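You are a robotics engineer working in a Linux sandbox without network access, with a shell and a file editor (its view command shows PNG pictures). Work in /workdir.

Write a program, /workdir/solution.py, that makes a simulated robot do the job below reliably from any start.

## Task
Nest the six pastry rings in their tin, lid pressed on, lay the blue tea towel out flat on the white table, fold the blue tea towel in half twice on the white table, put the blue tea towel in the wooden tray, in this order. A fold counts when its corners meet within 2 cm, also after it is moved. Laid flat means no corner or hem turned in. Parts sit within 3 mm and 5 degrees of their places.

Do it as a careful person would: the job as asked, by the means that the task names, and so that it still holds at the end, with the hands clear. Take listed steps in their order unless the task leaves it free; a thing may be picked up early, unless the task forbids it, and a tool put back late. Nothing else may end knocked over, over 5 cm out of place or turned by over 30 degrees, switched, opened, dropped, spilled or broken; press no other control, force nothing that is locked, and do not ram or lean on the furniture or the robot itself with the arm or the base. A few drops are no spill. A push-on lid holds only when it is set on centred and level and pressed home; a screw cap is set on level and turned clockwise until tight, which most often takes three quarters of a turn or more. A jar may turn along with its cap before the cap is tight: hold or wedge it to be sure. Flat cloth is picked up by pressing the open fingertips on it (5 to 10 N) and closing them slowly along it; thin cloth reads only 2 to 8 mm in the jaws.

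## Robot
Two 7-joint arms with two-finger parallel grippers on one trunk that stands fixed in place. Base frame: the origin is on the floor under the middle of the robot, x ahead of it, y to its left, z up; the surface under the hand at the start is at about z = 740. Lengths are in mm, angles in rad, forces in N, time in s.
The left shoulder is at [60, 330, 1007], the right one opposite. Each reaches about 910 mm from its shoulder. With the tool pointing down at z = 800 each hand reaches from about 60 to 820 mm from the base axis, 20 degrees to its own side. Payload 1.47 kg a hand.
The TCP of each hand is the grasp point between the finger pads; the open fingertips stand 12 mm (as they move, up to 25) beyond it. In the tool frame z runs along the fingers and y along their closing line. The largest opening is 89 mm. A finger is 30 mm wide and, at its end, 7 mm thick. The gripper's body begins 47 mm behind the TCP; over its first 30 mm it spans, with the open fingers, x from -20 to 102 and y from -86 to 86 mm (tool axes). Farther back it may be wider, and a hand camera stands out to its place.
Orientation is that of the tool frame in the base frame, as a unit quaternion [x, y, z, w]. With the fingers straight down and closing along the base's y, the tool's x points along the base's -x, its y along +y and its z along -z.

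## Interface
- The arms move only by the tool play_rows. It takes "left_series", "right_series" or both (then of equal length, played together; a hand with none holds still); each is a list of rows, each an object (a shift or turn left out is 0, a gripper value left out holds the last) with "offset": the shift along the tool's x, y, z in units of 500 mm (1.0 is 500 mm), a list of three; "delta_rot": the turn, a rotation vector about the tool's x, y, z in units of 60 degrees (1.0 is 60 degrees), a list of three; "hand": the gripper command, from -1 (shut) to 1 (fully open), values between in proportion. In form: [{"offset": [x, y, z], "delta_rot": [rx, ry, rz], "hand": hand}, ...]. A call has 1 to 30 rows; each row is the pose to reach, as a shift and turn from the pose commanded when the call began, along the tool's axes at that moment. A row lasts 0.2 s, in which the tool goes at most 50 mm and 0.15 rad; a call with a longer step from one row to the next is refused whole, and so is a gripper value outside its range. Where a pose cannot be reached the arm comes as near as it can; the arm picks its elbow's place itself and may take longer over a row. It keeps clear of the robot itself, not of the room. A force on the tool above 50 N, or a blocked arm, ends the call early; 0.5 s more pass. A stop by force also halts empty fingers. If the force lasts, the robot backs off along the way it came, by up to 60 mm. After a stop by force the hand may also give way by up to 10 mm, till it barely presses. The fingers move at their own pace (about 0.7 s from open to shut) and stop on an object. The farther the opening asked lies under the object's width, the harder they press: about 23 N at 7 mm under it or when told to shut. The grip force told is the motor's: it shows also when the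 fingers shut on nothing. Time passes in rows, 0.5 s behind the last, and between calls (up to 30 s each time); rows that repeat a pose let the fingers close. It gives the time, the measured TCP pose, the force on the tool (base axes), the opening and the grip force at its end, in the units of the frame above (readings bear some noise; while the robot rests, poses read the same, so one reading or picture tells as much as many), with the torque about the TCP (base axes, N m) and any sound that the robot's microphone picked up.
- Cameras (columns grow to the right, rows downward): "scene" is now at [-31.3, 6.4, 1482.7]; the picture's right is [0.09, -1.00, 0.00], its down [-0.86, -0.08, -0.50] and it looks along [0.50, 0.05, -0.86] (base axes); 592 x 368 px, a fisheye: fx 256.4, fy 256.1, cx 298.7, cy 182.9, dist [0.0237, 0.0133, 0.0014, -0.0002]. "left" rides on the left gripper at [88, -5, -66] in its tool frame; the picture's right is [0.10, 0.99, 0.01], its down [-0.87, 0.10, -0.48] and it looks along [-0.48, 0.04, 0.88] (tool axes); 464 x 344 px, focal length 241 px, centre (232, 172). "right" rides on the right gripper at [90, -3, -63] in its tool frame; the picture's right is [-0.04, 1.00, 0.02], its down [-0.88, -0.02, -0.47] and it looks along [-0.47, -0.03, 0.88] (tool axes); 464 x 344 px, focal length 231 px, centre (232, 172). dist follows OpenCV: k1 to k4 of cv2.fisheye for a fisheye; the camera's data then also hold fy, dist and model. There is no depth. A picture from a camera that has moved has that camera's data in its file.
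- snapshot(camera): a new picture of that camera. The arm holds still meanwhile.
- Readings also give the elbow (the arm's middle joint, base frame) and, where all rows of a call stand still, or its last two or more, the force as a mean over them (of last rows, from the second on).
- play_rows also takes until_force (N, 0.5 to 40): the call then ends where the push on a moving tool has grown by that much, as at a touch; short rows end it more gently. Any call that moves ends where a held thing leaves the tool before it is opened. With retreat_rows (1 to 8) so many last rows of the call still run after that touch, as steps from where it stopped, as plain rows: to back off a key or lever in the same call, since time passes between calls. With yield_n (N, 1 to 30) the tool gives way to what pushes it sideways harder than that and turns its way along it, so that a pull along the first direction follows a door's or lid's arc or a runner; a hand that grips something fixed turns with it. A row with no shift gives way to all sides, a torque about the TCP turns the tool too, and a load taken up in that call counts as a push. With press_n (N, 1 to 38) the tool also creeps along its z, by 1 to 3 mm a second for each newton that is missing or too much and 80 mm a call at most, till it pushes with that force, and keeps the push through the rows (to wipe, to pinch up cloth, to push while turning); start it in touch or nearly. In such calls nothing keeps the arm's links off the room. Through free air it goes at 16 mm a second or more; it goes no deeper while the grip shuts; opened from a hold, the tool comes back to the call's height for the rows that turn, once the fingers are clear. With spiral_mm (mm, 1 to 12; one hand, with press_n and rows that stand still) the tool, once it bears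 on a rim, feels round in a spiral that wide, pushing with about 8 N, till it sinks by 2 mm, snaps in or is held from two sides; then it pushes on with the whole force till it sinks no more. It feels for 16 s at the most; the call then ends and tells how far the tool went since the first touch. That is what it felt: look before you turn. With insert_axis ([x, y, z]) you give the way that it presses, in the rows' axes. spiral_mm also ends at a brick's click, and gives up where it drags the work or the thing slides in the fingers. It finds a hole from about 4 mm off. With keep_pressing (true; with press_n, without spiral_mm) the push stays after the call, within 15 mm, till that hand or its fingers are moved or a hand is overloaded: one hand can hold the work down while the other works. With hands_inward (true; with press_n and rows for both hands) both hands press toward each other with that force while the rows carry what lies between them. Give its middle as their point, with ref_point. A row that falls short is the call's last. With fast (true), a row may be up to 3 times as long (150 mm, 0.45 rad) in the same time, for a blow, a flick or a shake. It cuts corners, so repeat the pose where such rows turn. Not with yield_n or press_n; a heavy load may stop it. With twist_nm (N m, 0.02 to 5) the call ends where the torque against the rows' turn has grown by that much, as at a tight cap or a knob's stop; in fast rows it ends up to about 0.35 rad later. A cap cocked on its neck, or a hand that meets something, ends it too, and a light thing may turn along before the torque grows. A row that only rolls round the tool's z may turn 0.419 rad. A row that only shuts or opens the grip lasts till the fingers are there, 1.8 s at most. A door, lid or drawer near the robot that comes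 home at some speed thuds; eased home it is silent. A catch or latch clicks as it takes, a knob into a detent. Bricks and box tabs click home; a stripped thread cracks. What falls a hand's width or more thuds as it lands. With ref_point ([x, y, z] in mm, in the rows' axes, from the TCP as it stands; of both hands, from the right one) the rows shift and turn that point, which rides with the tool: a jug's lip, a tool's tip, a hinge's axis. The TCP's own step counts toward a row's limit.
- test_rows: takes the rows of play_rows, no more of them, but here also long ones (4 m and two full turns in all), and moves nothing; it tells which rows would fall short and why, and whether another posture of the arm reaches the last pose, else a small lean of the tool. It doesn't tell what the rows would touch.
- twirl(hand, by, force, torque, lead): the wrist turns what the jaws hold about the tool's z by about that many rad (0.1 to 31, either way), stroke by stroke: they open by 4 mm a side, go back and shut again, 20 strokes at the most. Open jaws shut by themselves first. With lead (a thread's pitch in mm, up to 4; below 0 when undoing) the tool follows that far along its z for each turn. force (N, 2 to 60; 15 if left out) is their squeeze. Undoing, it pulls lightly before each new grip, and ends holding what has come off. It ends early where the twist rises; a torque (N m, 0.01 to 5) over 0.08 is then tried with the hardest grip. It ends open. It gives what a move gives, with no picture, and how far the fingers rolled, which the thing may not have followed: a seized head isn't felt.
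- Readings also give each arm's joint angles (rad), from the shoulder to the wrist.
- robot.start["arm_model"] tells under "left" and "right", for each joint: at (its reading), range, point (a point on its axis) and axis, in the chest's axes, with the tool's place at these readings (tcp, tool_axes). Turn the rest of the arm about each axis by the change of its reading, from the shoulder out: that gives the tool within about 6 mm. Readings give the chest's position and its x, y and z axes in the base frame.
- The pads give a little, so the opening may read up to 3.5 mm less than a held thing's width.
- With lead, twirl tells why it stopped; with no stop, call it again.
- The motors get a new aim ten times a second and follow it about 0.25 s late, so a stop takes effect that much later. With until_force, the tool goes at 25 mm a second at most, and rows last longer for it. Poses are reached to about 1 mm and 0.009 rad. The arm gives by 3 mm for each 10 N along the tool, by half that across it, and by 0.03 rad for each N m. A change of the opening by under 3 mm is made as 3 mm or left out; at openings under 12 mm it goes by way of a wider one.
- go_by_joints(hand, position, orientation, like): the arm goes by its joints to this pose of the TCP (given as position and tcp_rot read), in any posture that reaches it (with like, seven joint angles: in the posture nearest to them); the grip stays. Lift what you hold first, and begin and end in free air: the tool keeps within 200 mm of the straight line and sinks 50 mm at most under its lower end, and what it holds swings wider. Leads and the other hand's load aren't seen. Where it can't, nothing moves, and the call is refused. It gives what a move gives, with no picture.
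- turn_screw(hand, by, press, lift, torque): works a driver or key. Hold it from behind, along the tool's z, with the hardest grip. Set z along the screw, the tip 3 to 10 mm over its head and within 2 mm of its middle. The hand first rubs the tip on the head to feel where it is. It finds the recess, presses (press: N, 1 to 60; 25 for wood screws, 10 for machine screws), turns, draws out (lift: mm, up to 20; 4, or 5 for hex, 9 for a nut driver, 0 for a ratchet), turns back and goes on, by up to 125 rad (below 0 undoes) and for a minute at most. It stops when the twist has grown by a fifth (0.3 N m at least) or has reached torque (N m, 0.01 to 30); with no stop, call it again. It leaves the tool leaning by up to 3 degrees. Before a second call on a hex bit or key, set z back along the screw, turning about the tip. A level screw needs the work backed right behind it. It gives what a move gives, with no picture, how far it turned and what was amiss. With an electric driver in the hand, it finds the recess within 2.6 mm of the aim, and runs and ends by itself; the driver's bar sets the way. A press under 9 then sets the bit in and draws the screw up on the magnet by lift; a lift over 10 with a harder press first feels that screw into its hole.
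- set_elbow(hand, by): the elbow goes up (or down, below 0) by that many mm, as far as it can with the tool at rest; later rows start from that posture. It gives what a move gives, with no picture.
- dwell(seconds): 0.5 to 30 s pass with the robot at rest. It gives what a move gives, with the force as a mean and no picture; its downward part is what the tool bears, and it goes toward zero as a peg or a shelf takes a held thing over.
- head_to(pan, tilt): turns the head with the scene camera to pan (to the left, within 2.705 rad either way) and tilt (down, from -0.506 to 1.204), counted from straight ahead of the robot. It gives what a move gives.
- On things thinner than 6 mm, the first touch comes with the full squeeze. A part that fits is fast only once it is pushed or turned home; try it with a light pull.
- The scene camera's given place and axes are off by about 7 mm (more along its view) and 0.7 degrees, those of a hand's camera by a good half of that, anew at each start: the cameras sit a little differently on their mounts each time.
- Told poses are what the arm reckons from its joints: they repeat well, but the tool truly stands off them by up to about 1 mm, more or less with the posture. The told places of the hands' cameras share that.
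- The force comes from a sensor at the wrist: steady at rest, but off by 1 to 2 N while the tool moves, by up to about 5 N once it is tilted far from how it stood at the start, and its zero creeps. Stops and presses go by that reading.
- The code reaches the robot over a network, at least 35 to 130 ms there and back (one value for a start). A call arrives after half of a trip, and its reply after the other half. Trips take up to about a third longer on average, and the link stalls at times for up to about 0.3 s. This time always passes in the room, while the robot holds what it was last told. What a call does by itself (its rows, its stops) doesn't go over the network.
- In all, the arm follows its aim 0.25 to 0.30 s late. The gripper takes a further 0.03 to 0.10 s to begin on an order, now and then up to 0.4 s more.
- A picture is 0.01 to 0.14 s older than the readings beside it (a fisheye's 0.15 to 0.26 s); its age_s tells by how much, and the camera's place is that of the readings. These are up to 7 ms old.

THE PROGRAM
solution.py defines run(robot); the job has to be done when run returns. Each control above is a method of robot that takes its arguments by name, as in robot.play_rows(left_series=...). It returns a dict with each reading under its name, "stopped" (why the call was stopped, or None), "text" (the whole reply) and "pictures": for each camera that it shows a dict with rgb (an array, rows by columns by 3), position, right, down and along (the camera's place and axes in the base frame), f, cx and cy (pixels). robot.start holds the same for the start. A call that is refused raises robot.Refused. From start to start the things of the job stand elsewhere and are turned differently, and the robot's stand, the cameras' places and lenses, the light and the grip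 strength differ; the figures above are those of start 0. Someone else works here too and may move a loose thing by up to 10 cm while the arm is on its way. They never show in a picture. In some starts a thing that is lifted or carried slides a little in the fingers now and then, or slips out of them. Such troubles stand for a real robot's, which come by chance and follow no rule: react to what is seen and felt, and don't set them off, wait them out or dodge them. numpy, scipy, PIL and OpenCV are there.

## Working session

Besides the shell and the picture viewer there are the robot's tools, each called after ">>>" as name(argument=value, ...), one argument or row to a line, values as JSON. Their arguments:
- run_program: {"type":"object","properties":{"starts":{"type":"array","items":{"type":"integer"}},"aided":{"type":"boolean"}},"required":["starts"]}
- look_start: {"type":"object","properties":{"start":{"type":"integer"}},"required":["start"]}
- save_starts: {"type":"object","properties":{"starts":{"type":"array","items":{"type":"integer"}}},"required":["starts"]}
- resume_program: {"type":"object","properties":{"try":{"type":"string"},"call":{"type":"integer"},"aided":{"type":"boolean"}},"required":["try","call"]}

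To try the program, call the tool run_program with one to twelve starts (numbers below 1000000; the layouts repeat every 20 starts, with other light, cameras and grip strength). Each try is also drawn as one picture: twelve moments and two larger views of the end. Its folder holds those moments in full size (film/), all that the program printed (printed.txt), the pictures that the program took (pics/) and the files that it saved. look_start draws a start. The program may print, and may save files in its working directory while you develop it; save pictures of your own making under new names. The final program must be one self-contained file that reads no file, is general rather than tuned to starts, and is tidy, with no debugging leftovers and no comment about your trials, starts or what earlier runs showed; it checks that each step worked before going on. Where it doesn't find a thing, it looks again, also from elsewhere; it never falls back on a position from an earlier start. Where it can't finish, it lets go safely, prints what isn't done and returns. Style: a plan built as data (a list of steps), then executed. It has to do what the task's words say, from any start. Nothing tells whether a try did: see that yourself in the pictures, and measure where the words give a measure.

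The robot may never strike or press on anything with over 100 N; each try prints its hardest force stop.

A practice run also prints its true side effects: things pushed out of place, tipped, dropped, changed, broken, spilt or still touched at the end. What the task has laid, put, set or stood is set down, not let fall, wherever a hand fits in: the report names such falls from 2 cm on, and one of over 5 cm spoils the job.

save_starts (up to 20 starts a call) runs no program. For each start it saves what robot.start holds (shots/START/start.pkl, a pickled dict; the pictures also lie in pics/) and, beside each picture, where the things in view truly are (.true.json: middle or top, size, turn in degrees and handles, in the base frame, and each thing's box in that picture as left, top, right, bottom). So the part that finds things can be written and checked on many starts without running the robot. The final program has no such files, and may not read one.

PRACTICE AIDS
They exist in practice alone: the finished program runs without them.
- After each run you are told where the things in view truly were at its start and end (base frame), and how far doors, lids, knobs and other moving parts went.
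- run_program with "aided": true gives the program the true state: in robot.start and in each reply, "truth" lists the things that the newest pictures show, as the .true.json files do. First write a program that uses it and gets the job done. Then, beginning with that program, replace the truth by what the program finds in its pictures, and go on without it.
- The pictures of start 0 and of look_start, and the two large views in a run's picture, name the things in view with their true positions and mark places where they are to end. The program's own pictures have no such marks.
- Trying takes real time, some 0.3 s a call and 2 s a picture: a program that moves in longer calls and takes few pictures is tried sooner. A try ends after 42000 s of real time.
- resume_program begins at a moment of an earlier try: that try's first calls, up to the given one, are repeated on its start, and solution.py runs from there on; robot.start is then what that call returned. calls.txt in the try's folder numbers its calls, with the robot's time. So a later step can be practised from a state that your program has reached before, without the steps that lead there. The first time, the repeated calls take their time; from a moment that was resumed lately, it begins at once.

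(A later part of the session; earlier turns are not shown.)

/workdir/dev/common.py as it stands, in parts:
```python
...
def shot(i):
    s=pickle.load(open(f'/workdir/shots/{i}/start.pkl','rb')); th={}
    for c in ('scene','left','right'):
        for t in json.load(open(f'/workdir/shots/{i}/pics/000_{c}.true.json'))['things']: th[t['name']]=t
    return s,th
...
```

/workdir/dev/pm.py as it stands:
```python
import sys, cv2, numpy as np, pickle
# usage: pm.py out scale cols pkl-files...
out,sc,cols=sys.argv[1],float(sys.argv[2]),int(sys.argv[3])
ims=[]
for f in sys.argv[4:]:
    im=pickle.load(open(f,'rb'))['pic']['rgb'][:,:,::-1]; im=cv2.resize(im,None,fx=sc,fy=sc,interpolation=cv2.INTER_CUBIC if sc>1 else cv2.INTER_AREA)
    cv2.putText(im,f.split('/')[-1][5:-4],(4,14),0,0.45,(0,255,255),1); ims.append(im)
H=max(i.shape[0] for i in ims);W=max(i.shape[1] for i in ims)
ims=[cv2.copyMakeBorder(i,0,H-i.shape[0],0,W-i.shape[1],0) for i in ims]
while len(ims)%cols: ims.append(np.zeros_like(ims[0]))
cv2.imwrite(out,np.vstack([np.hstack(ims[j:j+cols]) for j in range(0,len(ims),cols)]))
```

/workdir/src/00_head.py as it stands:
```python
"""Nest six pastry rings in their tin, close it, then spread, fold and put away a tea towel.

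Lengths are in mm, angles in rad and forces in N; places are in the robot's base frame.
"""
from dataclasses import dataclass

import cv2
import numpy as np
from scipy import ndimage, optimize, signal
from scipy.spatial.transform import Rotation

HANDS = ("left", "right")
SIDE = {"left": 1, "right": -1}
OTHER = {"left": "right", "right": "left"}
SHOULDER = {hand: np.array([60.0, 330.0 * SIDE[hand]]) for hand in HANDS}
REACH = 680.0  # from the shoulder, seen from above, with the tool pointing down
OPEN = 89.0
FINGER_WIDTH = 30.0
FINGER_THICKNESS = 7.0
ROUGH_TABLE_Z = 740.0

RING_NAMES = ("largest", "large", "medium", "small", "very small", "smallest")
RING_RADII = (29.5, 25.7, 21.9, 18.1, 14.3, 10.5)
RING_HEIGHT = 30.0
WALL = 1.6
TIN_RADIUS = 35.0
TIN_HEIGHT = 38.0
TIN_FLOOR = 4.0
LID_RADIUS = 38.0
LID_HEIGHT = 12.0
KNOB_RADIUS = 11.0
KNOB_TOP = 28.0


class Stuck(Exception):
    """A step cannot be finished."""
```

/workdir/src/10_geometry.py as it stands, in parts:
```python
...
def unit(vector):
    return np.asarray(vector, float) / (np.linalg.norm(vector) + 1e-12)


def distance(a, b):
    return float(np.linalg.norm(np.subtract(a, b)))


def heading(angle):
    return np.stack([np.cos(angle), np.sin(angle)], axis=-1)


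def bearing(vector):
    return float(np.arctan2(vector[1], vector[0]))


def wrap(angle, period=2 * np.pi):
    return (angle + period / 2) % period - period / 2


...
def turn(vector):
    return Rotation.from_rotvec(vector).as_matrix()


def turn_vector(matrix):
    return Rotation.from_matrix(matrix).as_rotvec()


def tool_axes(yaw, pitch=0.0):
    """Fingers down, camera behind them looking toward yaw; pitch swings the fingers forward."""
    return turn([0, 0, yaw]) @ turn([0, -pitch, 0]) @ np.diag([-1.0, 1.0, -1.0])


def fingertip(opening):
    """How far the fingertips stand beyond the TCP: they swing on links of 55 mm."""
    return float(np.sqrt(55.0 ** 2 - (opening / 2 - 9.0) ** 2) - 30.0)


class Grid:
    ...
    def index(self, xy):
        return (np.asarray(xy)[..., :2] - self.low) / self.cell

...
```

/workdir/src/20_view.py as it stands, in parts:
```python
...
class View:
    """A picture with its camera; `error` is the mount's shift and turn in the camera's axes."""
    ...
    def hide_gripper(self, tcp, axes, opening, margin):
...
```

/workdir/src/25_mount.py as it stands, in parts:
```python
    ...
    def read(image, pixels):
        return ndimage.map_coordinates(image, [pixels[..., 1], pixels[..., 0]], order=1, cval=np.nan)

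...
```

View /workdir/start0/pics/000_scene.png

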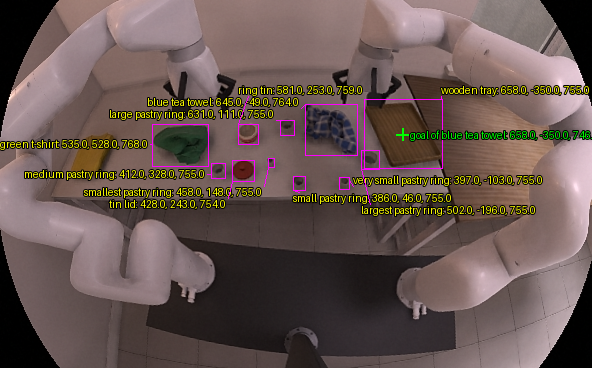

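View /workdir/runs/002_start0/film.png

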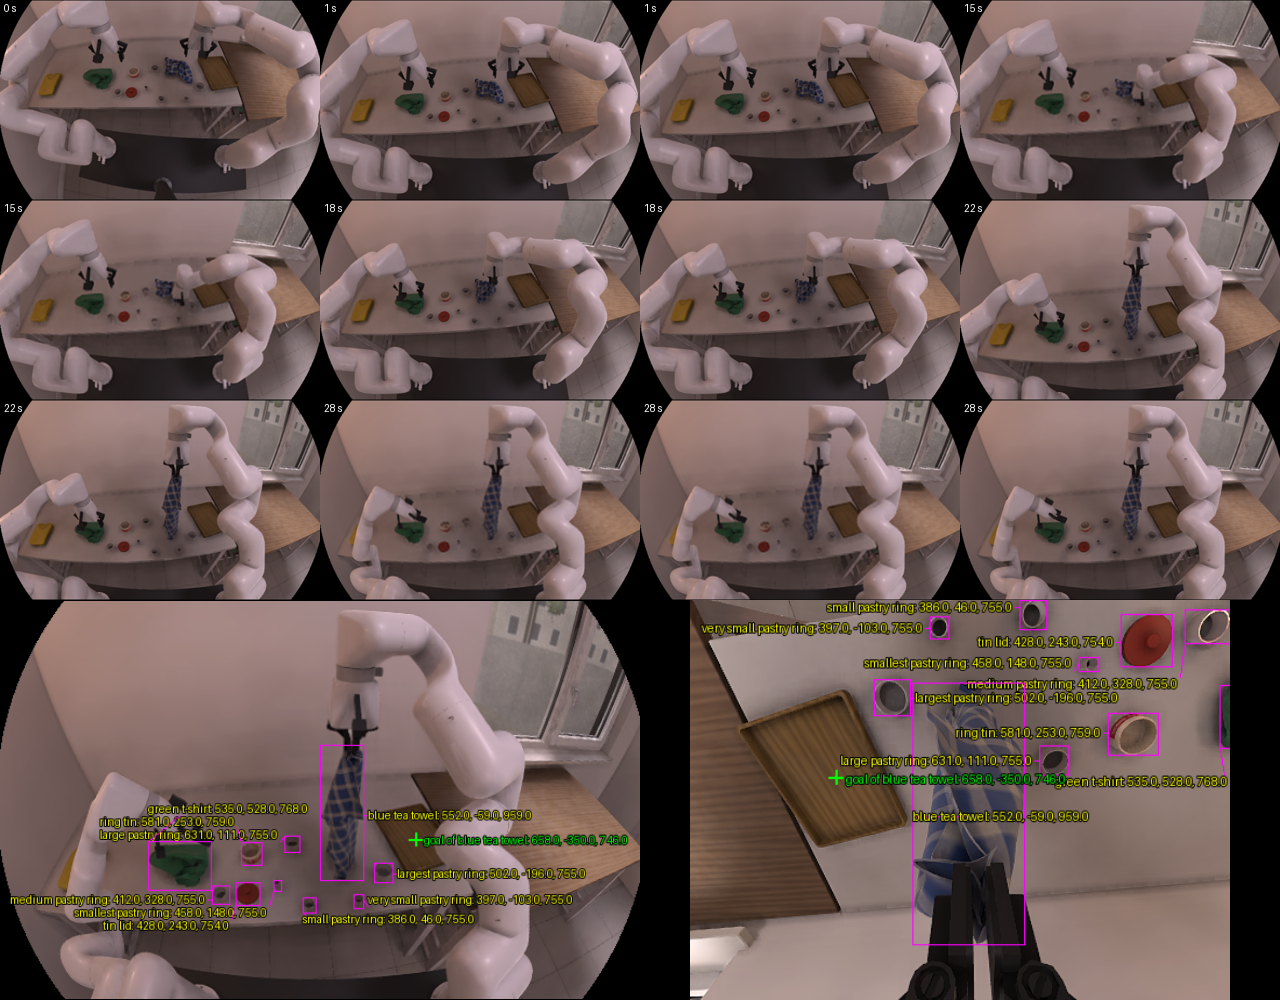

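```bash
cd /workdir; python3 - <<'E'
import re
p='src/10_geometry.py'; s=open(p).read()
a=s.index('def tool_axes'); b=s.index('def fingertip')
s=s[:a]+'''def pose(xy, z, yaw, lean=(0.0, 0.0)):
    """A tool pose: fingers down, the camera behind them looking toward yaw, then swung by lean."""
    return np.array([xy[0], xy[1], z, yaw, lean[0], lean[1]], float)


def tool_axes(tool):
    return turn([tool[5], -tool[4], 0]) @ turn([0, 0, tool[3]]) @ np.diag([-1.0, 1.0, -1.0])


def shifted(tool, xy=(0.0, 0.0), z=0.0):
    return tool + pose(xy, z, 0.0)


'''+s[b:]
open(p,'w').write(s)
E
cat > src/40_rig.py <<'E'
# ---------------------------------------------------------------- the robot


class Rig:
    """The robot, moved by tool poses in the base frame."""

    def __init__(self, robot):
        self.robot = robot
        self.now = robot.start
        self.mount = {hand: None for hand in HANDS}
        self.aim = {}
        for hand in HANDS:
            outward = bearing(self.position(hand)[:2] - SHOULDER[hand])
            self.aim[hand] = self.measured(hand, outward + SIDE[hand] * WRIST_MIDDLE)

    def position(self, hand):
        return np.array(self.now[f"{hand}_position"], float)

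    def axes(self, hand):
        return Rotation.from_quat(self.now[f"{hand}_tcp_rot"]).as_matrix()

    def opening(self, hand):
        return float(self.now[f"{hand}_gripper_width"])

    def force(self, hand):
        return np.array(self.now[f"{hand}_contact_force"], float)

    def measured(self, hand, near_yaw=None):
        near_yaw = self.aim[hand][3] if near_yaw is None else near_yaw
        axes = self.axes(hand)
        lean = unit(axes[:2, 2]) * np.arccos(np.clip(-axes[2, 2], -1, 1))
        yaw = bearing(turn([-lean[1], lean[0], 0]) @ -axes[:, 0])
        position = self.position(hand)
        return pose(position, position[2], near_yaw + wrap(yaw - near_yaw), lean)

    def call(self, control, **arguments):
        reply = getattr(self.robot, control)(**arguments)
        if "left_position" in reply:
            self.now = reply
        return reply

    def look(self, camera):
        picture = self.call("snapshot", camera=camera)["pictures"][camera]
        view = View(picture, self.mount.get(camera))
        if self.mount.get(camera) is not None:
            view.hide_gripper(self.position(camera), self.axes(camera), self.opening(camera), 1.5)
        return view

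    def rows(self, hand, path, openings=None):
        origin, axes = self.aim[hand][:3], tool_axes(self.aim[hand])
        rows = [{"offset": ((tool[:3] - origin) @ axes / 500).tolist(),
                 "delta_rot": (turn_vector(axes.T @ tool_axes(tool)) * 3 / np.pi).tolist()}
                for tool in path]
        for row, opening in zip(rows, [] if openings is None else openings):
            row["hand"] = float(np.clip(2 * opening / OPEN - 1, -1, 1))
        return rows

    def paths(self, goals, step, hold=0):
        """Rows' poses through each hand's waypoints, at most `step` apart and in time with each other."""
        corners = np.array([np.vstack([self.aim[hand], goals[hand]]) for hand in goals])
        legs = []
        for start, end in zip(np.moveaxis(corners, 1, 0), np.moveaxis(corners, 1, 0)[1:]):
            way = np.linalg.norm((end - start).reshape(-1, 2, 3), axis=-1) / [step, 0.13]
            legs.extend(np.linspace(start, end, max(int(np.ceil(way.max() - 1e-6)), 1) + 1)[1:])
        return dict(zip(goals, np.moveaxis(np.array(legs + legs[-1:] * hold), 1, 0)))

    def move(self, goals, step=45.0, hold=0, opening=None, **options):
        """Take the hands through their waypoints; True if nothing ended the move early."""
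        paths = self.paths(goals, step, hold)
        count = len(next(iter(paths.values())))
        openings = None if opening is None else np.broadcast_to(opening, count)
        for part in np.array_split(np.arange(count), -(-count // 30)):
            series = {f"{hand}_series": self.rows(hand, path[part], None if opening is None else openings[part])
                      for hand, path in paths.items()}
            reply = self.call("play_rows", **series, **options)
            for hand, path in paths.items():
                reached = np.linalg.norm(path[part, :3] - self.position(hand), axis=1).argmin()
                self.aim[hand] = path[part[reached if reply["stopped"] else -1]].copy()
                self.follow(hand, 0.0 if reply["stopped"] else 2.5)
            if reply["stopped"]:
                return False
        return True

    def follow(self, hand, slack):
        """Rows count from the commanded pose: where the tool is not there, count from the tool."""
        measured = self.measured(hand)
        for part, limit in ((slice(0, 3), slack), (slice(3, 6), 0.02)):
            if distance(measured[part], self.aim[hand][part]) > limit:
                self.aim[hand][part] = measured[part]

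    def go(self, hand, *waypoints, **options):
        return self.move({hand: waypoints}, **options)

    def shift(self, hands, xy=(0.0, 0.0), z=0.0, **options):
        return self.move({hand: shifted(self.aim[hand], xy, z) for hand in hands}, **options)

    def grip(self, hands, opening):
        self.shift(hands, opening=opening)


E
sed -i 's/^OPEN = 89.0/WRIST_MIDDLE = 2.4  # tool yaw, from the direction of the arm, around which the wrist turns freely\nOPEN = 89.0/' src/00_head.py
cat > dev/x_base.py <<'E'
# ---- experiment helpers (never in the final program)
import time, pickle
LOG=open('log.txt','w')
def log(*a): print(*a,file=LOG,flush=True)
def r1(a): return np.round(np.asarray(a,float),1).tolist()
TRUTH={}
_call=Rig.call
STATE=dict(n=0,calls=0,tag='')
def call(self,control,**kw):
    t=time.time(); r=_call(self,control,**kw); STATE['calls']+=1
    for th in (r.get('truth') or []): TRUTH[th['name']]=th
    if control=='snapshot':
        STATE['n']+=1
        pickle.dump(dict(pic=r['pictures'][kw['camera']],truth=r.get('truth'),mount=self.mount.get(kw['camera']),now={k:v for k,v in self.now.items() if k not in('pictures','truth')}),open('snap_%03d_%s_%s.pkl'%(STATE['n'],kw['camera'],STATE['tag']),'wb'))
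        log('  #%d snap %d %s'%(STATE['calls'],STATE['n'],kw['camera']))
    elif 'left_position' in r:
        hs=[h for h in HANDS if h+'_series' in kw or kw.get('hand')==h]
        log('  #%d'%STATE['calls'],control[:4],len(kw.get(hs[0]+'_series',[])) if hs else '',{k:v for k,v in kw.items() if 'series' not in k and k not in('like','orientation')} or '','t=%.0f real %.1f'%(r['time'],time.time()-t),(r['stopped'] or '')[-110:-40],'REACH' if 'out of reach' in r['text'] else '','HEARD '+r['text'].split('heard')[1][:20] if 'heard' in r['text'] else '',*[(h[0],r1(r[h+'_position']),r[h+'_contact_force'],r[h+'_gripper_width']) for h in hs])
    return r
Rig.call=call
def snap(g,cam,tag=''):
    STATE['tag']=tag; v=g.look(cam); STATE['tag']=''; return v
def towel(tag=''):
    t=TRUTH['blue tea towel']; c=np.array(t['own_corners'])
    log('TOWEL',tag,c.astype(int).tolist(),'open',t['lies_open'],'top',t['top_z'],'sides',[int(distance(c[i],c[(i+1)%4])) for i in range(4)],{k:v for k,v in t.items() if k not in('name','centre','corners','own_corners','lies_open','top_z','box')})
    return c
def begin(robot):
    for th in (robot.start.get('truth') or []): TRUTH[th['name']]=th
    return Rig(robot)
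E
cat > dev/mk.sh <<'E'
#!/bin/bash
# usage: mk.sh experiment.py  -> solution.py = src + helpers + experiment
cd /workdir; cat src/*.py dev/x_base.py "$@" > solution.py; python3 -m py_compile solution.py
E
chmod +x dev/mk.sh
cat > dev/x1.py <<'E'
def pinch(g,h,xy,yaw,Z,w=40,lean=(0,0),press=7):
    g.go(h,pose(xy,Z+130,yaw,lean),opening=w)
    g.go(h,pose(xy,Z+45,yaw,lean),step=20)
    g.go(h,pose(xy,Z+10,yaw,lean),step=5,until_force=5)
    g.move({h:g.aim[h]},hold=9,opening=np.r_[np.linspace(w,0,8),0,0],press_n=press)
    log('pinched',g.opening(h),g.position(h)[2]-Z)
def run(robot):
    g=begin(robot)
    g.call('head_to',pan=0.0,tilt=0.8)
    g.move({'left':pose((330,330),1050,0.5),'right':pose((330,-400),1050,-0.5)})
    snap(g,'scene'); Z=TRUTH['white table']['top'][2]
    c=TRUTH['largest pastry ring']['centre'][:2]
    g.go('right',pose(c,Z+100,-0.5),opening=80); g.go('right',pose(c,Z+30,-0.5),step=20); g.grip(['right'],50)
    t=TRUTH['wooden tray']['centre']
    g.go('right',pose(c,Z+100,-0.5),pose((400,-430),Z+100,-0.5),pose((400,-430),Z+32,-0.5)); g.grip(['right'],80); g.shift(['right'],z=200)
    c=towel('start')
    g.go('left',pose(c[0,:2]-[100,50],Z+220,0.0),hold=1); snap(g,'left','heap')
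    g.go('left',pose(c[0,:2]-[30,0],Z+130,0.0,(0.3,-0.1)),hold=1); snap(g,'left','corner')
    m=np.array(TRUTH['blue tea towel']['centre'][:2])
    lean=0.3*unit(c[0,:2]-SHOULDER['left'])
    pinch(g,'left',c[0,:2]+15*unit(m-c[0,:2])-lean*24,0.8,Z,lean=lean); snap(g,'left','pinched')
    g.shift(['left'],z=100); snap(g,'left','lifted'); towel('lift')
    g.go('left',pose((560,150),Z+150,0.8)); snap(g,'scene'); c=towel('moved')
    g.go('right',pose(c[2,:2]-[0,0],Z+200,-0.5),hold=1); snap(g,'right','corner')
    m=np.array(TRUTH['blue tea towel']['centre'][:2])
    pinch(g,'right',c[2,:2]+15*unit(m-c[2,:2]),-0.5,Z); snap(g,'right','pinched')
    g.shift(['right'],z=100); snap(g,'right','lifted'); towel('lift')
    g.move({'left':pose((520,150),Z+380,0.0),'right':pose((520,-200),Z+380,0.0)},hold=2); snap(g,'scene','diag'); towel('diag')
    for k in range(9):
        g.move({'left':shifted(g.aim['left'],(0,12)),'right':shifted(g.aim['right'],(0,-12))},hold=2,step=6); towel('stretch')
        if abs(g.force('left')[1]-g.force('right')[1])>7: break
    snap(g,'scene','taut')
E
dev/mk.sh dev/x1.py; tail -3 runs/003_start0/calls.txt
```

```text
162 172.2 s play_rows
163 172.3 s snapshot
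164 174.3 s play_rows
```

>>> resume_program(
  try="003_start0",
  call=164,
  aided=true,
)

```text
start 0: the program ran to its end; ended at 237 s after 38 calls; force stops 0; side effects: blue towel is still touched; picture: runs/005_start0/film.png
truly, at the start (base frame, mm): smallest pastry ring middle [458.0, 148.0, 755.0], turned -138.0 degrees; very small pastry ring middle [397.0, -103.0, 755.0], turned -126.0 degrees; small pastry ring middle [386.0, 46.0, 755.0], turned -3.0 degrees; medium pastry ring middle [412.0, 328.0, 755.0], turned 118.0 degrees; large pastry ring middle [631.0, 111.0, 755.0], turned 9.0 degrees; largest pastry ring middle [502.0, -196.0, 755.0], turned -89.0 degrees; tin lid middle [428.0, 243.0, 754.0], turned -159.0 degrees; blue tea towel middle [645.0, -49.0, 764.0], its own corners [[736.0, 48.0, 741.0], [753.0, -44.0, 741.0], [528.0, -127.0, 741.0], [679.0, -43.0, 780.0]], 19% lying open; white table top [662.0, 359.0, 740.0], turned -84.0 degrees; linen tray top [658.0, -350.0, 746.0], turned -75.0 degrees; ring tin middle [581.0, 253.0, 759.0], turned -68.0 degrees; wooden tray middle [658.0, -350.0, 755.0], turned -75.0 degrees; green t-shirt middle [535.0, 528.0, 768.0], its own corners (two of the hem, then the upper outer ends) [[592.0, 475.0, 742.0], [501.0, 503.0, 741.0], [592.0, 593.0, 741.0], [580.0, 549.0, 777.0]], the middle of its top edge [569.0, 556.0, 769.0], 22% lying open
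truly, at the end (base frame, mm): largest pastry ring middle [400.0, -429.0, 755.0], turned -90.0 degrees; tin lid middle [583.0, 251.0, 784.0], turned -158.0 degrees; blue tea towel middle [511.0, -8.0, 1039.0], its own corners [[549.0, 191.0, 1079.0], [510.0, 136.0, 852.0], [544.0, -286.0, 1021.0], [494.0, -129.0, 955.0]], 17% lying open; white table top [662.0, 359.0, 740.0], turned -84.0 degrees; linen tray top [658.0, -350.0, 746.0], turned -75.0 degrees; ring tin middle [583.0, 251.0, 759.0], turned -68.0 degrees; wooden tray middle [658.0, -350.0, 755.0], turned -75.0 degrees
```

```bash
cd /workdir; cat runs/005_start0/log.txt | cut -c1-220; python3 dev/pm.py view/a.png 1 3 runs/005_start0/snap_00[2-9]* runs/005_start0/snap_011*
```

```text
  #1 head  {'pan': 0.0, 'tilt': 0.8} t=176 real 0.7   
  #2 play 4  t=177 real 0.8    ('l', [330.2, 329.9, 1050.5], [0.5, -0.2, -0.2], 79.9) ('r', [329.7, -400.4, 1049.9], [0.2, 0.1, -0.1], 88.9)
  #3 snap 1 scene
  #4 play 8  t=180 real 1.4    ('r', [501.5, -195.8, 840.6], [0.4, -0.2, 0.2], 79.9)
  #5 play 4  t=181 real 0.9    ('r', [502.3, -195.2, 770.7], [0.3, 0.3, 0.2], 79.9)
  #6 play 1  t=183 real 1.4    ('r', [501.9, -195.3, 770.7], [0.3, 0.1, 0.0], 58.3)
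  #7 play 10  t=185 real 3.0    ('r', [399.9, -429.5, 771.9], [0.2, -0.1, 0.1], 58.3)
  #8 play 1  t=186 real 0.7    ('r', [399.9, -429.4, 772.0], [0.4, 0.0, 0.0], 79.6)
  #9 play 5  t=188 real 1.0    ('r', [399.8, -429.4, 972.0], [0.6, 0.0, -0.1], 79.6)
TOWEL start [[736, 48, 741], [753, -44, 741], [528, -127, 741], [679, -43, 780]] open 0.19 top 822.0 sides [93, 239, 177, 114] {}
  #10 play 12  t=193 real 3.0    ('l', [635.2, -3.2, 958.7], [-0.1, 0.0, -0.3], 79.9)
  #11 snap 2 left
  #12 play 4  t=194 real 0.9    ('l', [704.3, 47.5, 868.5], [0.4, 0.0, -0.2], 79.9)
  #13 snap 3 left
  #14 play 7  t=197 real 1.2    ('l', [717.4, 38.6, 868.5], [0.2, 0.2, -0.1], 40.0)
  #15 play 5  t=198 real 2.6    ('l', [719.8, 40.2, 785.6], [0.3, -0.1, 0.4], 40.0)
  #16 play 7 {'until_force': 5} t=200 real 4.0 l changed by as much as was asked; the commanded pose now lies on the    ('l', [719.4, 40.2, 771.8], [0.3, 0.1, 0.7], 40.0)
  #17 play 10 {'press_n': 7} t=208 real 33.5    ('l', [721.5, 38.6, 767.4], [-2.4, 1.9, 6.6], 4.7)
pinched 4.7 27.399999999999977
  #18 snap 4 left
  #19 play 3  t=210 real 7.7    ('l', [721.3, 39.1, 864.1], [0.4, -0.3, 0.1], 2.5)
  #20 snap 5 left
TOWEL lift [[754, 51, 829], [761, -44, 741], [528, -128, 741], [643, -54, 791]] open 0.21 top 880.0 sides [129, 247, 145, 157] {}
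  #21 play 5  t=212 real 7.6    ('l', [560.3, 150.5, 890.8], [0.5, -0.1, 0.0], 2.5)
  #22 snap 6 scene
TOWEL moved [[583, 167, 850], [660, 142, 741], [539, -137, 741], [594, -10, 777]] open 0.24 top 908.0 sides [135, 304, 143, 191] {}
  #23 play 9  t=215 real 9.8    ('r', [537.2, -134.9, 939.6], [0.3, 0.0, 0.0], 79.6)
  #24 snap 7 right
  #25 play 2  t=216 real 3.9    ('r', [543.2, -123.5, 870.5], [0.2, -0.1, 0.1], 39.6)
  #26 play 5  t=218 real 6.2    ('r', [542.9, -123.2, 785.5], [0.4, 0.0, 0.0], 39.6)
  #27 play 7 {'until_force': 5} t=219 real 7.3 l changed by as much as was asked; the commanded pose now lies on the    ('r', [543.0, -123.2, 767.3], [0.3, -0.4, 1.6], 39.6)
  #28 play 10 {'press_n': 7} t=227 real 37.5    ('r', [544.4, -120.9, 767.9], [-1.2, 0.4, 8.9], 6.5)
pinched 6.5 27.899999999999977
  #29 snap 8 right
  #30 play 3  t=228 real 6.1    ('r', [542.7, -122.8, 863.2], [0.4, 0.0, -0.4], 2.2)
  #31 snap 9 right
TOWEL lift [[583, 166, 850], [660, 142, 741], [533, -164, 769], [520, -25, 745]] open 0.28 top 908.0 sides [135, 332, 141, 226] {}
  #32 play 9  t=231 real 11.3    ('l', [521.7, 150.1, 1121.0], [0.3, -0.2, -0.2], 2.5) ('r', [520.5, -200.7, 1120.4], [0.3, 0.0, -0.3], 2.2)
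  #33 snap 10 scene
TOWEL diag [[548, 141, 1082], [512, 157, 845], [532, -256, 1033], [464, -139, 928]] open 0.22 top 1137.0 sides [240, 454, 171, 330] {}
  #34 play 4  t=232 real 6.4    ('l', [522.2, 162.5, 1121.1], [0.4, -0.2, -0.2], 2.5) ('r', [520.6, -212.8, 1119.7], [0.3, 0.2, -0.3], 2.2)
TOWEL stretch [[549, 154, 1081], [505, 154, 843], [534, -266, 1031], [470, -141, 930]] open 0.21 top 1137.0 sides [242, 461, 172, 340] {}
  #35 play 4  t=234 real 6.4    ('l', [522.5, 173.9, 1120.8], [0.5, -0.4, -0.1], 2.5) ('r', [520.7, -225.1, 1119.8], [0.5, 0.6, -0.3], 2.2)
TOWEL stretch [[549, 166, 1081], [503, 152, 843], [534, -274, 1027], [480, -137, 936]] open 0.18 top 1137.0 sides [242, 465, 173, 342] {}
  #36 play 4  t=236 real 6.0    ('l', [522.6, 185.7, 1120.7], [0.6, -2.0, -0.3], 2.5) ('r', [520.6, -236.9, 1119.9], [0.1, 1.7, -0.3], 2.2)
TOWEL stretch [[549, 178, 1081], [506, 144, 846], [537, -281, 1024], [491, -136, 943]] open 0.17 top 1140.0 sides [241, 461, 172, 347] {}
  #37 play 4  t=237 real 5.4    ('l', [522.0, 195.7, 1120.4], [0.7, -6.0, -0.5], 2.5) ('r', [520.6, -245.7, 1119.7], [-0.1, 5.9, 0.0], 2.2)
TOWEL stretch [[549, 191, 1079], [509, 136, 852], [542, -286, 1021], [494, -129, 955]] open 0.17 top 1140.0 sides [236, 455, 176, 347] {}
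  #38 snap 11 scene
```

View /workdir/view/a.png

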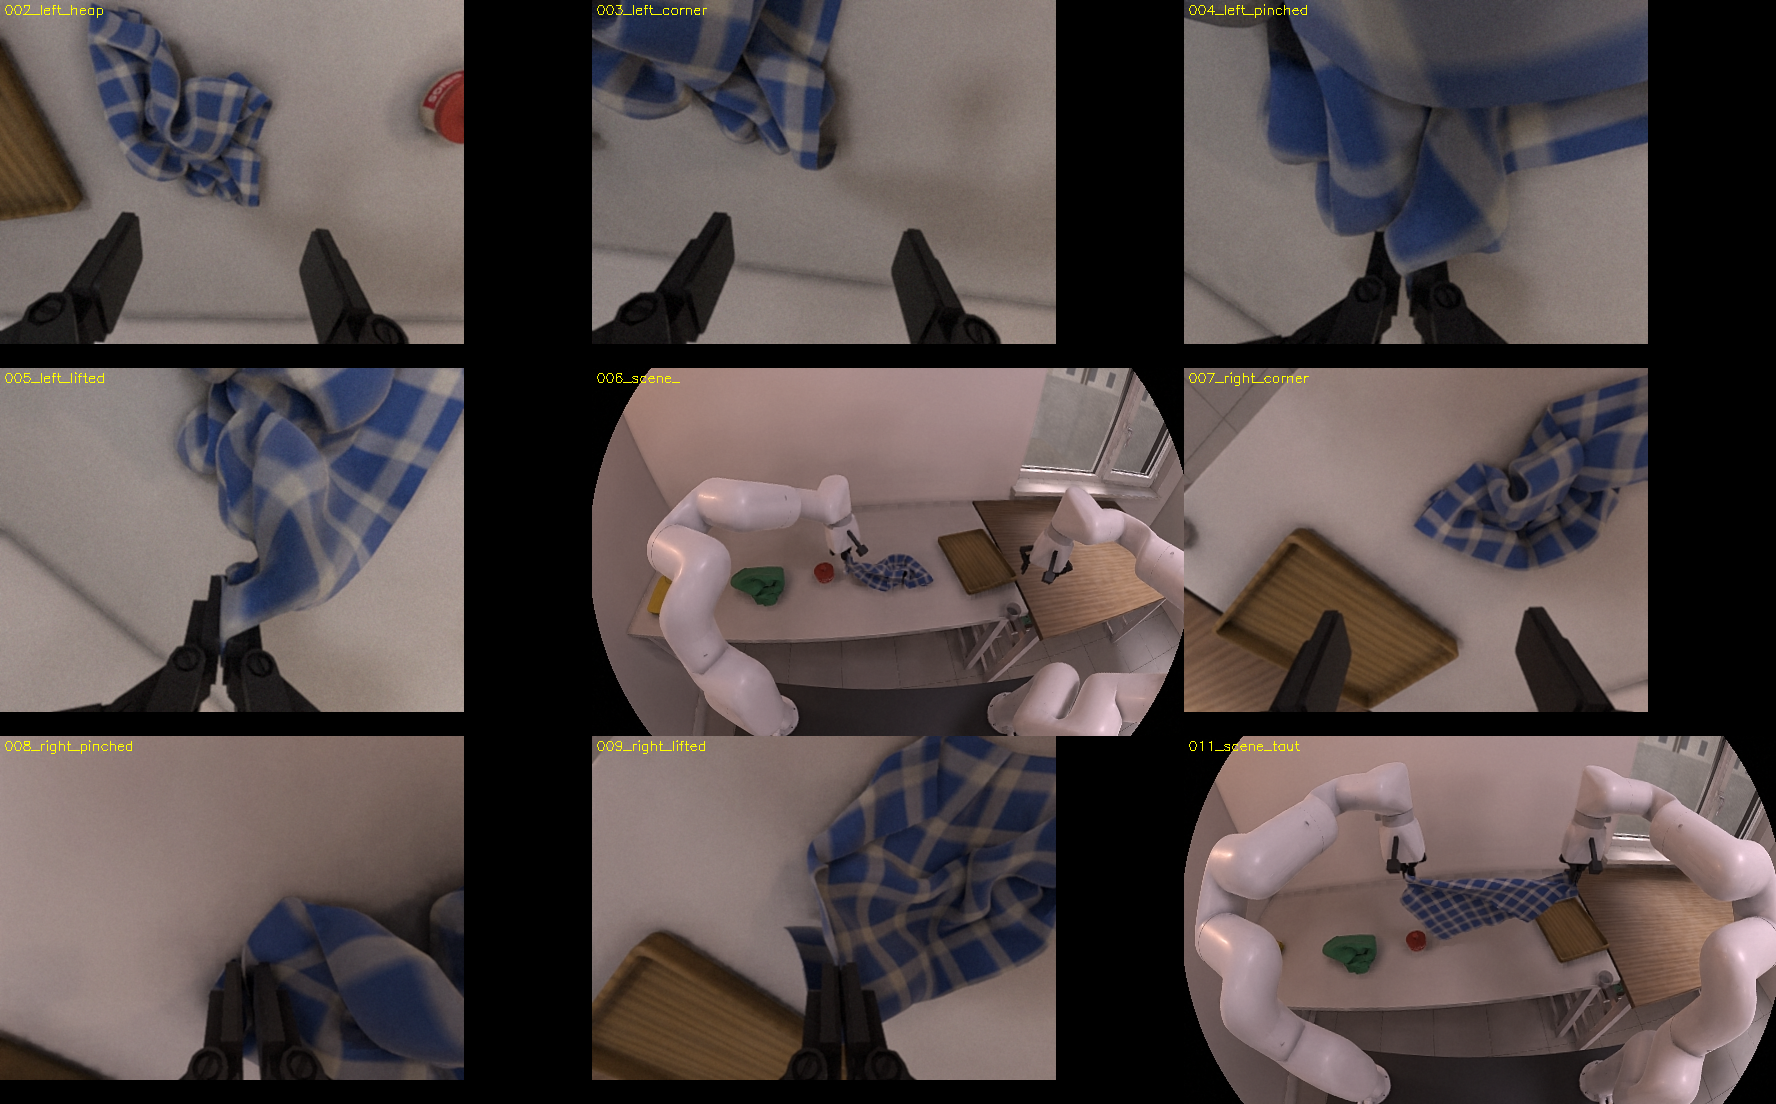

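```bash
cd /workdir; cat > dev/x2.py <<'E'
def pinch(g,h,xy,yaw,Z,w=40,lean=(0,0),press=7,n=3):
    g.go(h,pose(xy,Z+100,yaw,lean),opening=w)
    g.go(h,pose(xy,Z+fingertip(w)+4,yaw,lean),step=25)
    g.move({h:g.aim[h]},hold=n,opening=np.linspace(w,0,n+1),press_n=press)
    log('pinched',g.opening(h),g.position(h)[2]-Z)
def run(robot):
    g=begin(robot); Z=740
    g.move({'left':pose((400,180),Z+280,0.0),'right':pose((400,-240),Z+280,0.0)},step=30,hold=2)
    g.move({'left':pose((620,180),Z+120,0.0),'right':pose((620,-240),Z+120,0.0)},step=25)
    snap(g,'scene','tips'); towel('tips')
    g.go('right',pose((640,-150),Z+40,0.0),step=25); g.grip(['right'],40); g.shift(['right'],z=150)
    snap(g,'scene','released'); c=towel('released')
    e=unit(c[0,:2]-c[1,:2]); b=heading(bearing(e)-np.pi/4)
    yaw=bearing(b)-np.pi/2
    g.go('right',pose(c[1,:2],Z+150,yaw),hold=1); snap(g,'right','corner')
    pinch(g,'right',c[1,:2]+b*18,yaw,Z,w=40); snap(g,'right','pinched')
    g.shift(['right'],z=80); snap(g,'right','lifted'); towel('lifted')
    g.move({'left':pose((450,100),Z+490,0.8),'right':pose((450,-100),Z+490,-1.57)},step=30,hold=2)
    snap(g,'scene','hang'); towel('hang')
    g.move({'left':shifted(g.aim['left'],(0,80)),'right':shifted(g.aim['right'],(0,-80))},step=5,until_force=2.5)
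    snap(g,'scene','taut'); towel('taut'); snap(g,'left','taut'); snap(g,'right','taut')
E
dev/mk.sh dev/x2.py; cat > dev/t2.py <<'E'
exec(open('/workdir/dev/common.py').read())
for i in range(20):
    s,th=shot(i)
    T=th['white table']; a=np.radians(T['yaw']+90); u=heading(a); v=heading(a+np.pi/2); o=np.array(T['top'][:2])-u*337.5
    tin=np.array(th['ring tin']['centre'][:2]); tr=th['wooden tray']; b=np.radians(tr['yaw']+90)
    cs=np.array([np.array(tr['centre'][:2])+heading(b)*150*p+heading(b+np.pi/2)*115 for p in(-1,1)])
    l=(tin-o)@v-38; r=((cs-o)@v).max(); m=o+v*(l+r)/2
    print(i,'yaw',T['yaw']+90,'front mid',m.round(),'width',round(l-r),'tin depth',round((tin-o)@u),'tray depth',((cs-o)@u).round(),'tray',tr['centre'][:2],'far reach',round(distance(m+u*510+v*140,SHOULDER['left'])),round(distance(m+u*510-v*140,SHOULDER['right'])),'tray from L',round(distance(tr['centre'][:2],SHOULDER['left'])))
E
python3 dev/t2.py
```

```text
0 yaw 6.0 front mid [363. -26.] width 433 tin depth 246 tray depth [ 93. 390.] tray [658.0, -350.0] far reach 812 853 tray from L 906
1 yaw -4.0 front mid [218. -21.] width 438 tin depth 251 tray depth [ 85. 385.] tray [425.0, -375.0] far reach 720 670 tray from L 794
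2 yaw -4.0 front mid [308. -39.] width 443 tin depth 245 tray depth [ 31. 330.] tray [473.0, -400.0] far reach 810 756 tray from L 839
3 yaw 5.0 front mid [ 316. -127.] width 470 tin depth 235 tray depth [ 81. 381.] tray [575.0, -458.0] far reach 800 784 tray from L 941
Traceback (most recent call last):
  File "/workdir/dev/t2.py", line 4, in <module>
    T=th['white table']; a=np.radians(T['yaw']+90); u=heading(a); v=heading(a+np.pi/2); o=np.array(T['top'][:2])-u*337.5
      ~~^^^^^^^^^^^^^^^
KeyError: 'white table'
```

>>> resume_program(
  try="005_start0",
  call=202,
  aided=true,
)

```text
start 0: the program ran to its end; ended at 269 s after 21 calls; force stops 1, the hardest at 52 N; side effects: blue towel is still touched; picture: runs/006_start0/film.png
truly, at the start (base frame, mm): smallest pastry ring middle [458.0, 148.0, 755.0], turned -138.0 degrees; very small pastry ring middle [397.0, -103.0, 755.0], turned -126.0 degrees; small pastry ring middle [386.0, 46.0, 755.0], turned -3.0 degrees; medium pastry ring middle [412.0, 328.0, 755.0], turned 118.0 degrees; large pastry ring middle [631.0, 111.0, 755.0], turned 9.0 degrees; largest pastry ring middle [502.0, -196.0, 755.0], turned -89.0 degrees; tin lid middle [428.0, 243.0, 754.0], turned -159.0 degrees; blue tea towel middle [645.0, -49.0, 764.0], its own corners [[736.0, 48.0, 741.0], [753.0, -44.0, 741.0], [528.0, -127.0, 741.0], [679.0, -43.0, 780.0]], 19% lying open; white table top [662.0, 359.0, 740.0], turned -84.0 degrees; linen tray top [658.0, -350.0, 746.0], turned -75.0 degrees; ring tin middle [581.0, 253.0, 759.0], turned -68.0 degrees; wooden tray middle [658.0, -350.0, 755.0], turned -75.0 degrees; green t-shirt middle [535.0, 528.0, 768.0], its own corners (two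 of the hem, then the upper outer ends) [[592.0, 475.0, 742.0], [501.0, 503.0, 741.0], [592.0, 593.0, 741.0], [580.0, 549.0, 777.0]], the middle of its top edge [569.0, 556.0, 769.0], 22% lying open
truly, at the end (base frame, mm): largest pastry ring middle [400.0, -429.0, 755.0], turned -90.0 degrees; tin lid middle [583.0, 251.0, 784.0], turned -158.0 degrees; blue tea towel middle [454.0, 54.0, 1010.0], its own corners [[479.0, 183.0, 1149.0], [425.0, -113.0, 1169.0], [444.0, -16.0, 743.0], [496.0, 15.0, 850.0]], 10% lying open; white table top [662.0, 359.0, 740.0], turned -84.0 degrees; linen tray top [658.0, -350.0, 746.0], turned -75.0 degrees
```

```bash
cd /workdir; cat runs/006_start0/log.txt | cut -c1-220; python3 dev/pm.py view/a.png 0.9 3 runs/006_start0/snap_*; sed -i "s/    T=th\['white table'\]/    if 'white table' not in th: continue\n    T=th['white table']/" dev/t2.py; python3 dev/t2.py
```

```text
  #1 play 8  t=239 real 9.8    ('l', [400.3, 183.1, 1021.4], [0.5, -2.2, -0.2], 2.5) ('r', [400.8, -243.4, 1020.0], [0.1, 2.1, 0.0], 2.2)
  #2 play 11  t=242 real 11.9    ('l', [620.0, 179.3, 859.4], [0.8, -1.6, 0.5], 2.5) ('r', [621.4, -242.1, 860.9], [0.1, 1.7, -0.1], 2.2)
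  #3 snap 1 scene
TOWEL tips [[647, 174, 818], [410, 116, 741], [608, -292, 777], [515, -144, 741]] open 0.39 top 878.0 sides [255, 454, 178, 352] {}
  #4 play 5  t=244 real 8.5    ('r', [639.9, -149.5, 780.0], [-0.1, 0.3, 1.4], 2.2)
  #5 play 1  t=245 real 5.8    ('r', [639.9, -150.8, 778.8], [0.2, 0.1, 0.1], 40.0)
  #6 play 4  t=247 real 6.9    ('r', [639.5, -149.4, 929.8], [0.4, 0.1, -0.1], 40.0)
  #7 snap 2 scene
TOWEL released [[646, 173, 819], [401, 126, 741], [639, -235, 771], [524, -121, 741]] open 0.44 top 878.0 sides [261, 433, 164, 327] {}
  #8 play 18  t=251 real 18.9    ('r', [401.1, 127.3, 885.8], [0.2, 0.1, -0.2], 40.0)
  #9 snap 3 right
  #10 play 2  t=252 real 4.9    ('r', [416.2, 115.2, 840.7], [0.3, 0.1, 0.2], 40.0)
  #11 play 3  t=254 real 5.7    ('r', [416.9, 115.3, 768.3], [0.2, 0.0, 0.0], 40.0)
  #12 play 4 {'press_n': 7} t=261 real 34.9    ('r', [418.5, 115.7, 766.2], [1.2, -0.8, 7.5], 3.6)
pinched 3.6 26.200000000000045
  #13 snap 4 right
  #14 play 2  t=262 real 5.6    ('r', [416.3, 114.7, 842.0], [0.4, 0.2, -0.3], 2.9)
  #15 snap 5 right
TOWEL lifted [[646, 174, 819], [416, 115, 817], [646, -233, 751], [512, -105, 741]] open 0.42 top 879.0 sides [237, 422, 185, 319] {}
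  #16 play 17  t=266 real 15.6 2 N (the readings are from after the stop) (hand on the other arm); th   ('l', [470.0, 111.9, 1194.6], [-0.3, -0.1, 0.1], 2.5) ('r', [423.5, -64.1, 1198.7], [-1.5, -0.1, 1.5], 2.9)
  #17 snap 6 scene
TOWEL hang [[486, 130, 1146], [428, -66, 1171], [451, -29, 741], [450, -9, 841]] open 0.11 top 1210.0 sides [205, 432, 101, 337] {}
  #18 play 16 {'until_force': 2.5} t=269 real 13.3 l changed by as much as was asked; the commanded pose now lies on the    ('l', [471.4, 159.8, 1191.9], [0.1, -1.1, -0.2], 2.5) ('r', [423.0, -110.8, 1194.4], [0.4, 1.6, 
  #19 snap 7 scene
TOWEL taut [[479, 183, 1149], [425, -113, 1169], [446, -17, 743], [487, 8, 851]] open 0.1 top 1212.0 sides [301, 437, 118, 345] {}
  #20 snap 8 left
  #21 snap 9 right
0 yaw 6.0 front mid [363. -26.] width 433 tin depth 246 tray depth [ 93. 390.] tray [658.0, -350.0] far reach 812 853 tray from L 906
1 yaw -4.0 front mid [218. -21.] width 438 tin depth 251 tray depth [ 85. 385.] tray [425.0, -375.0] far reach 720 670 tray from L 794
2 yaw -4.0 front mid [308. -39.] width 443 tin depth 245 tray depth [ 31. 330.] tray [473.0, -400.0] far reach 810 756 tray from L 839
3 yaw 5.0 front mid [ 316. -127.] width 470 tin depth 235 tray depth [ 81. 381.] tray [575.0, -458.0] far reach 800 784 tray from L 941Traceback (most recent call last):
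  File "/workdir/dev/t2.py", line 6, in <module>
    tin=np.array(th['ring tin']['centre'][:2]); tr=th['wooden tray']; b=np.radians(tr['yaw']+90)
                                                   ~~^^^^^^^^^^^^^^^
KeyError: 'wooden tray'
```

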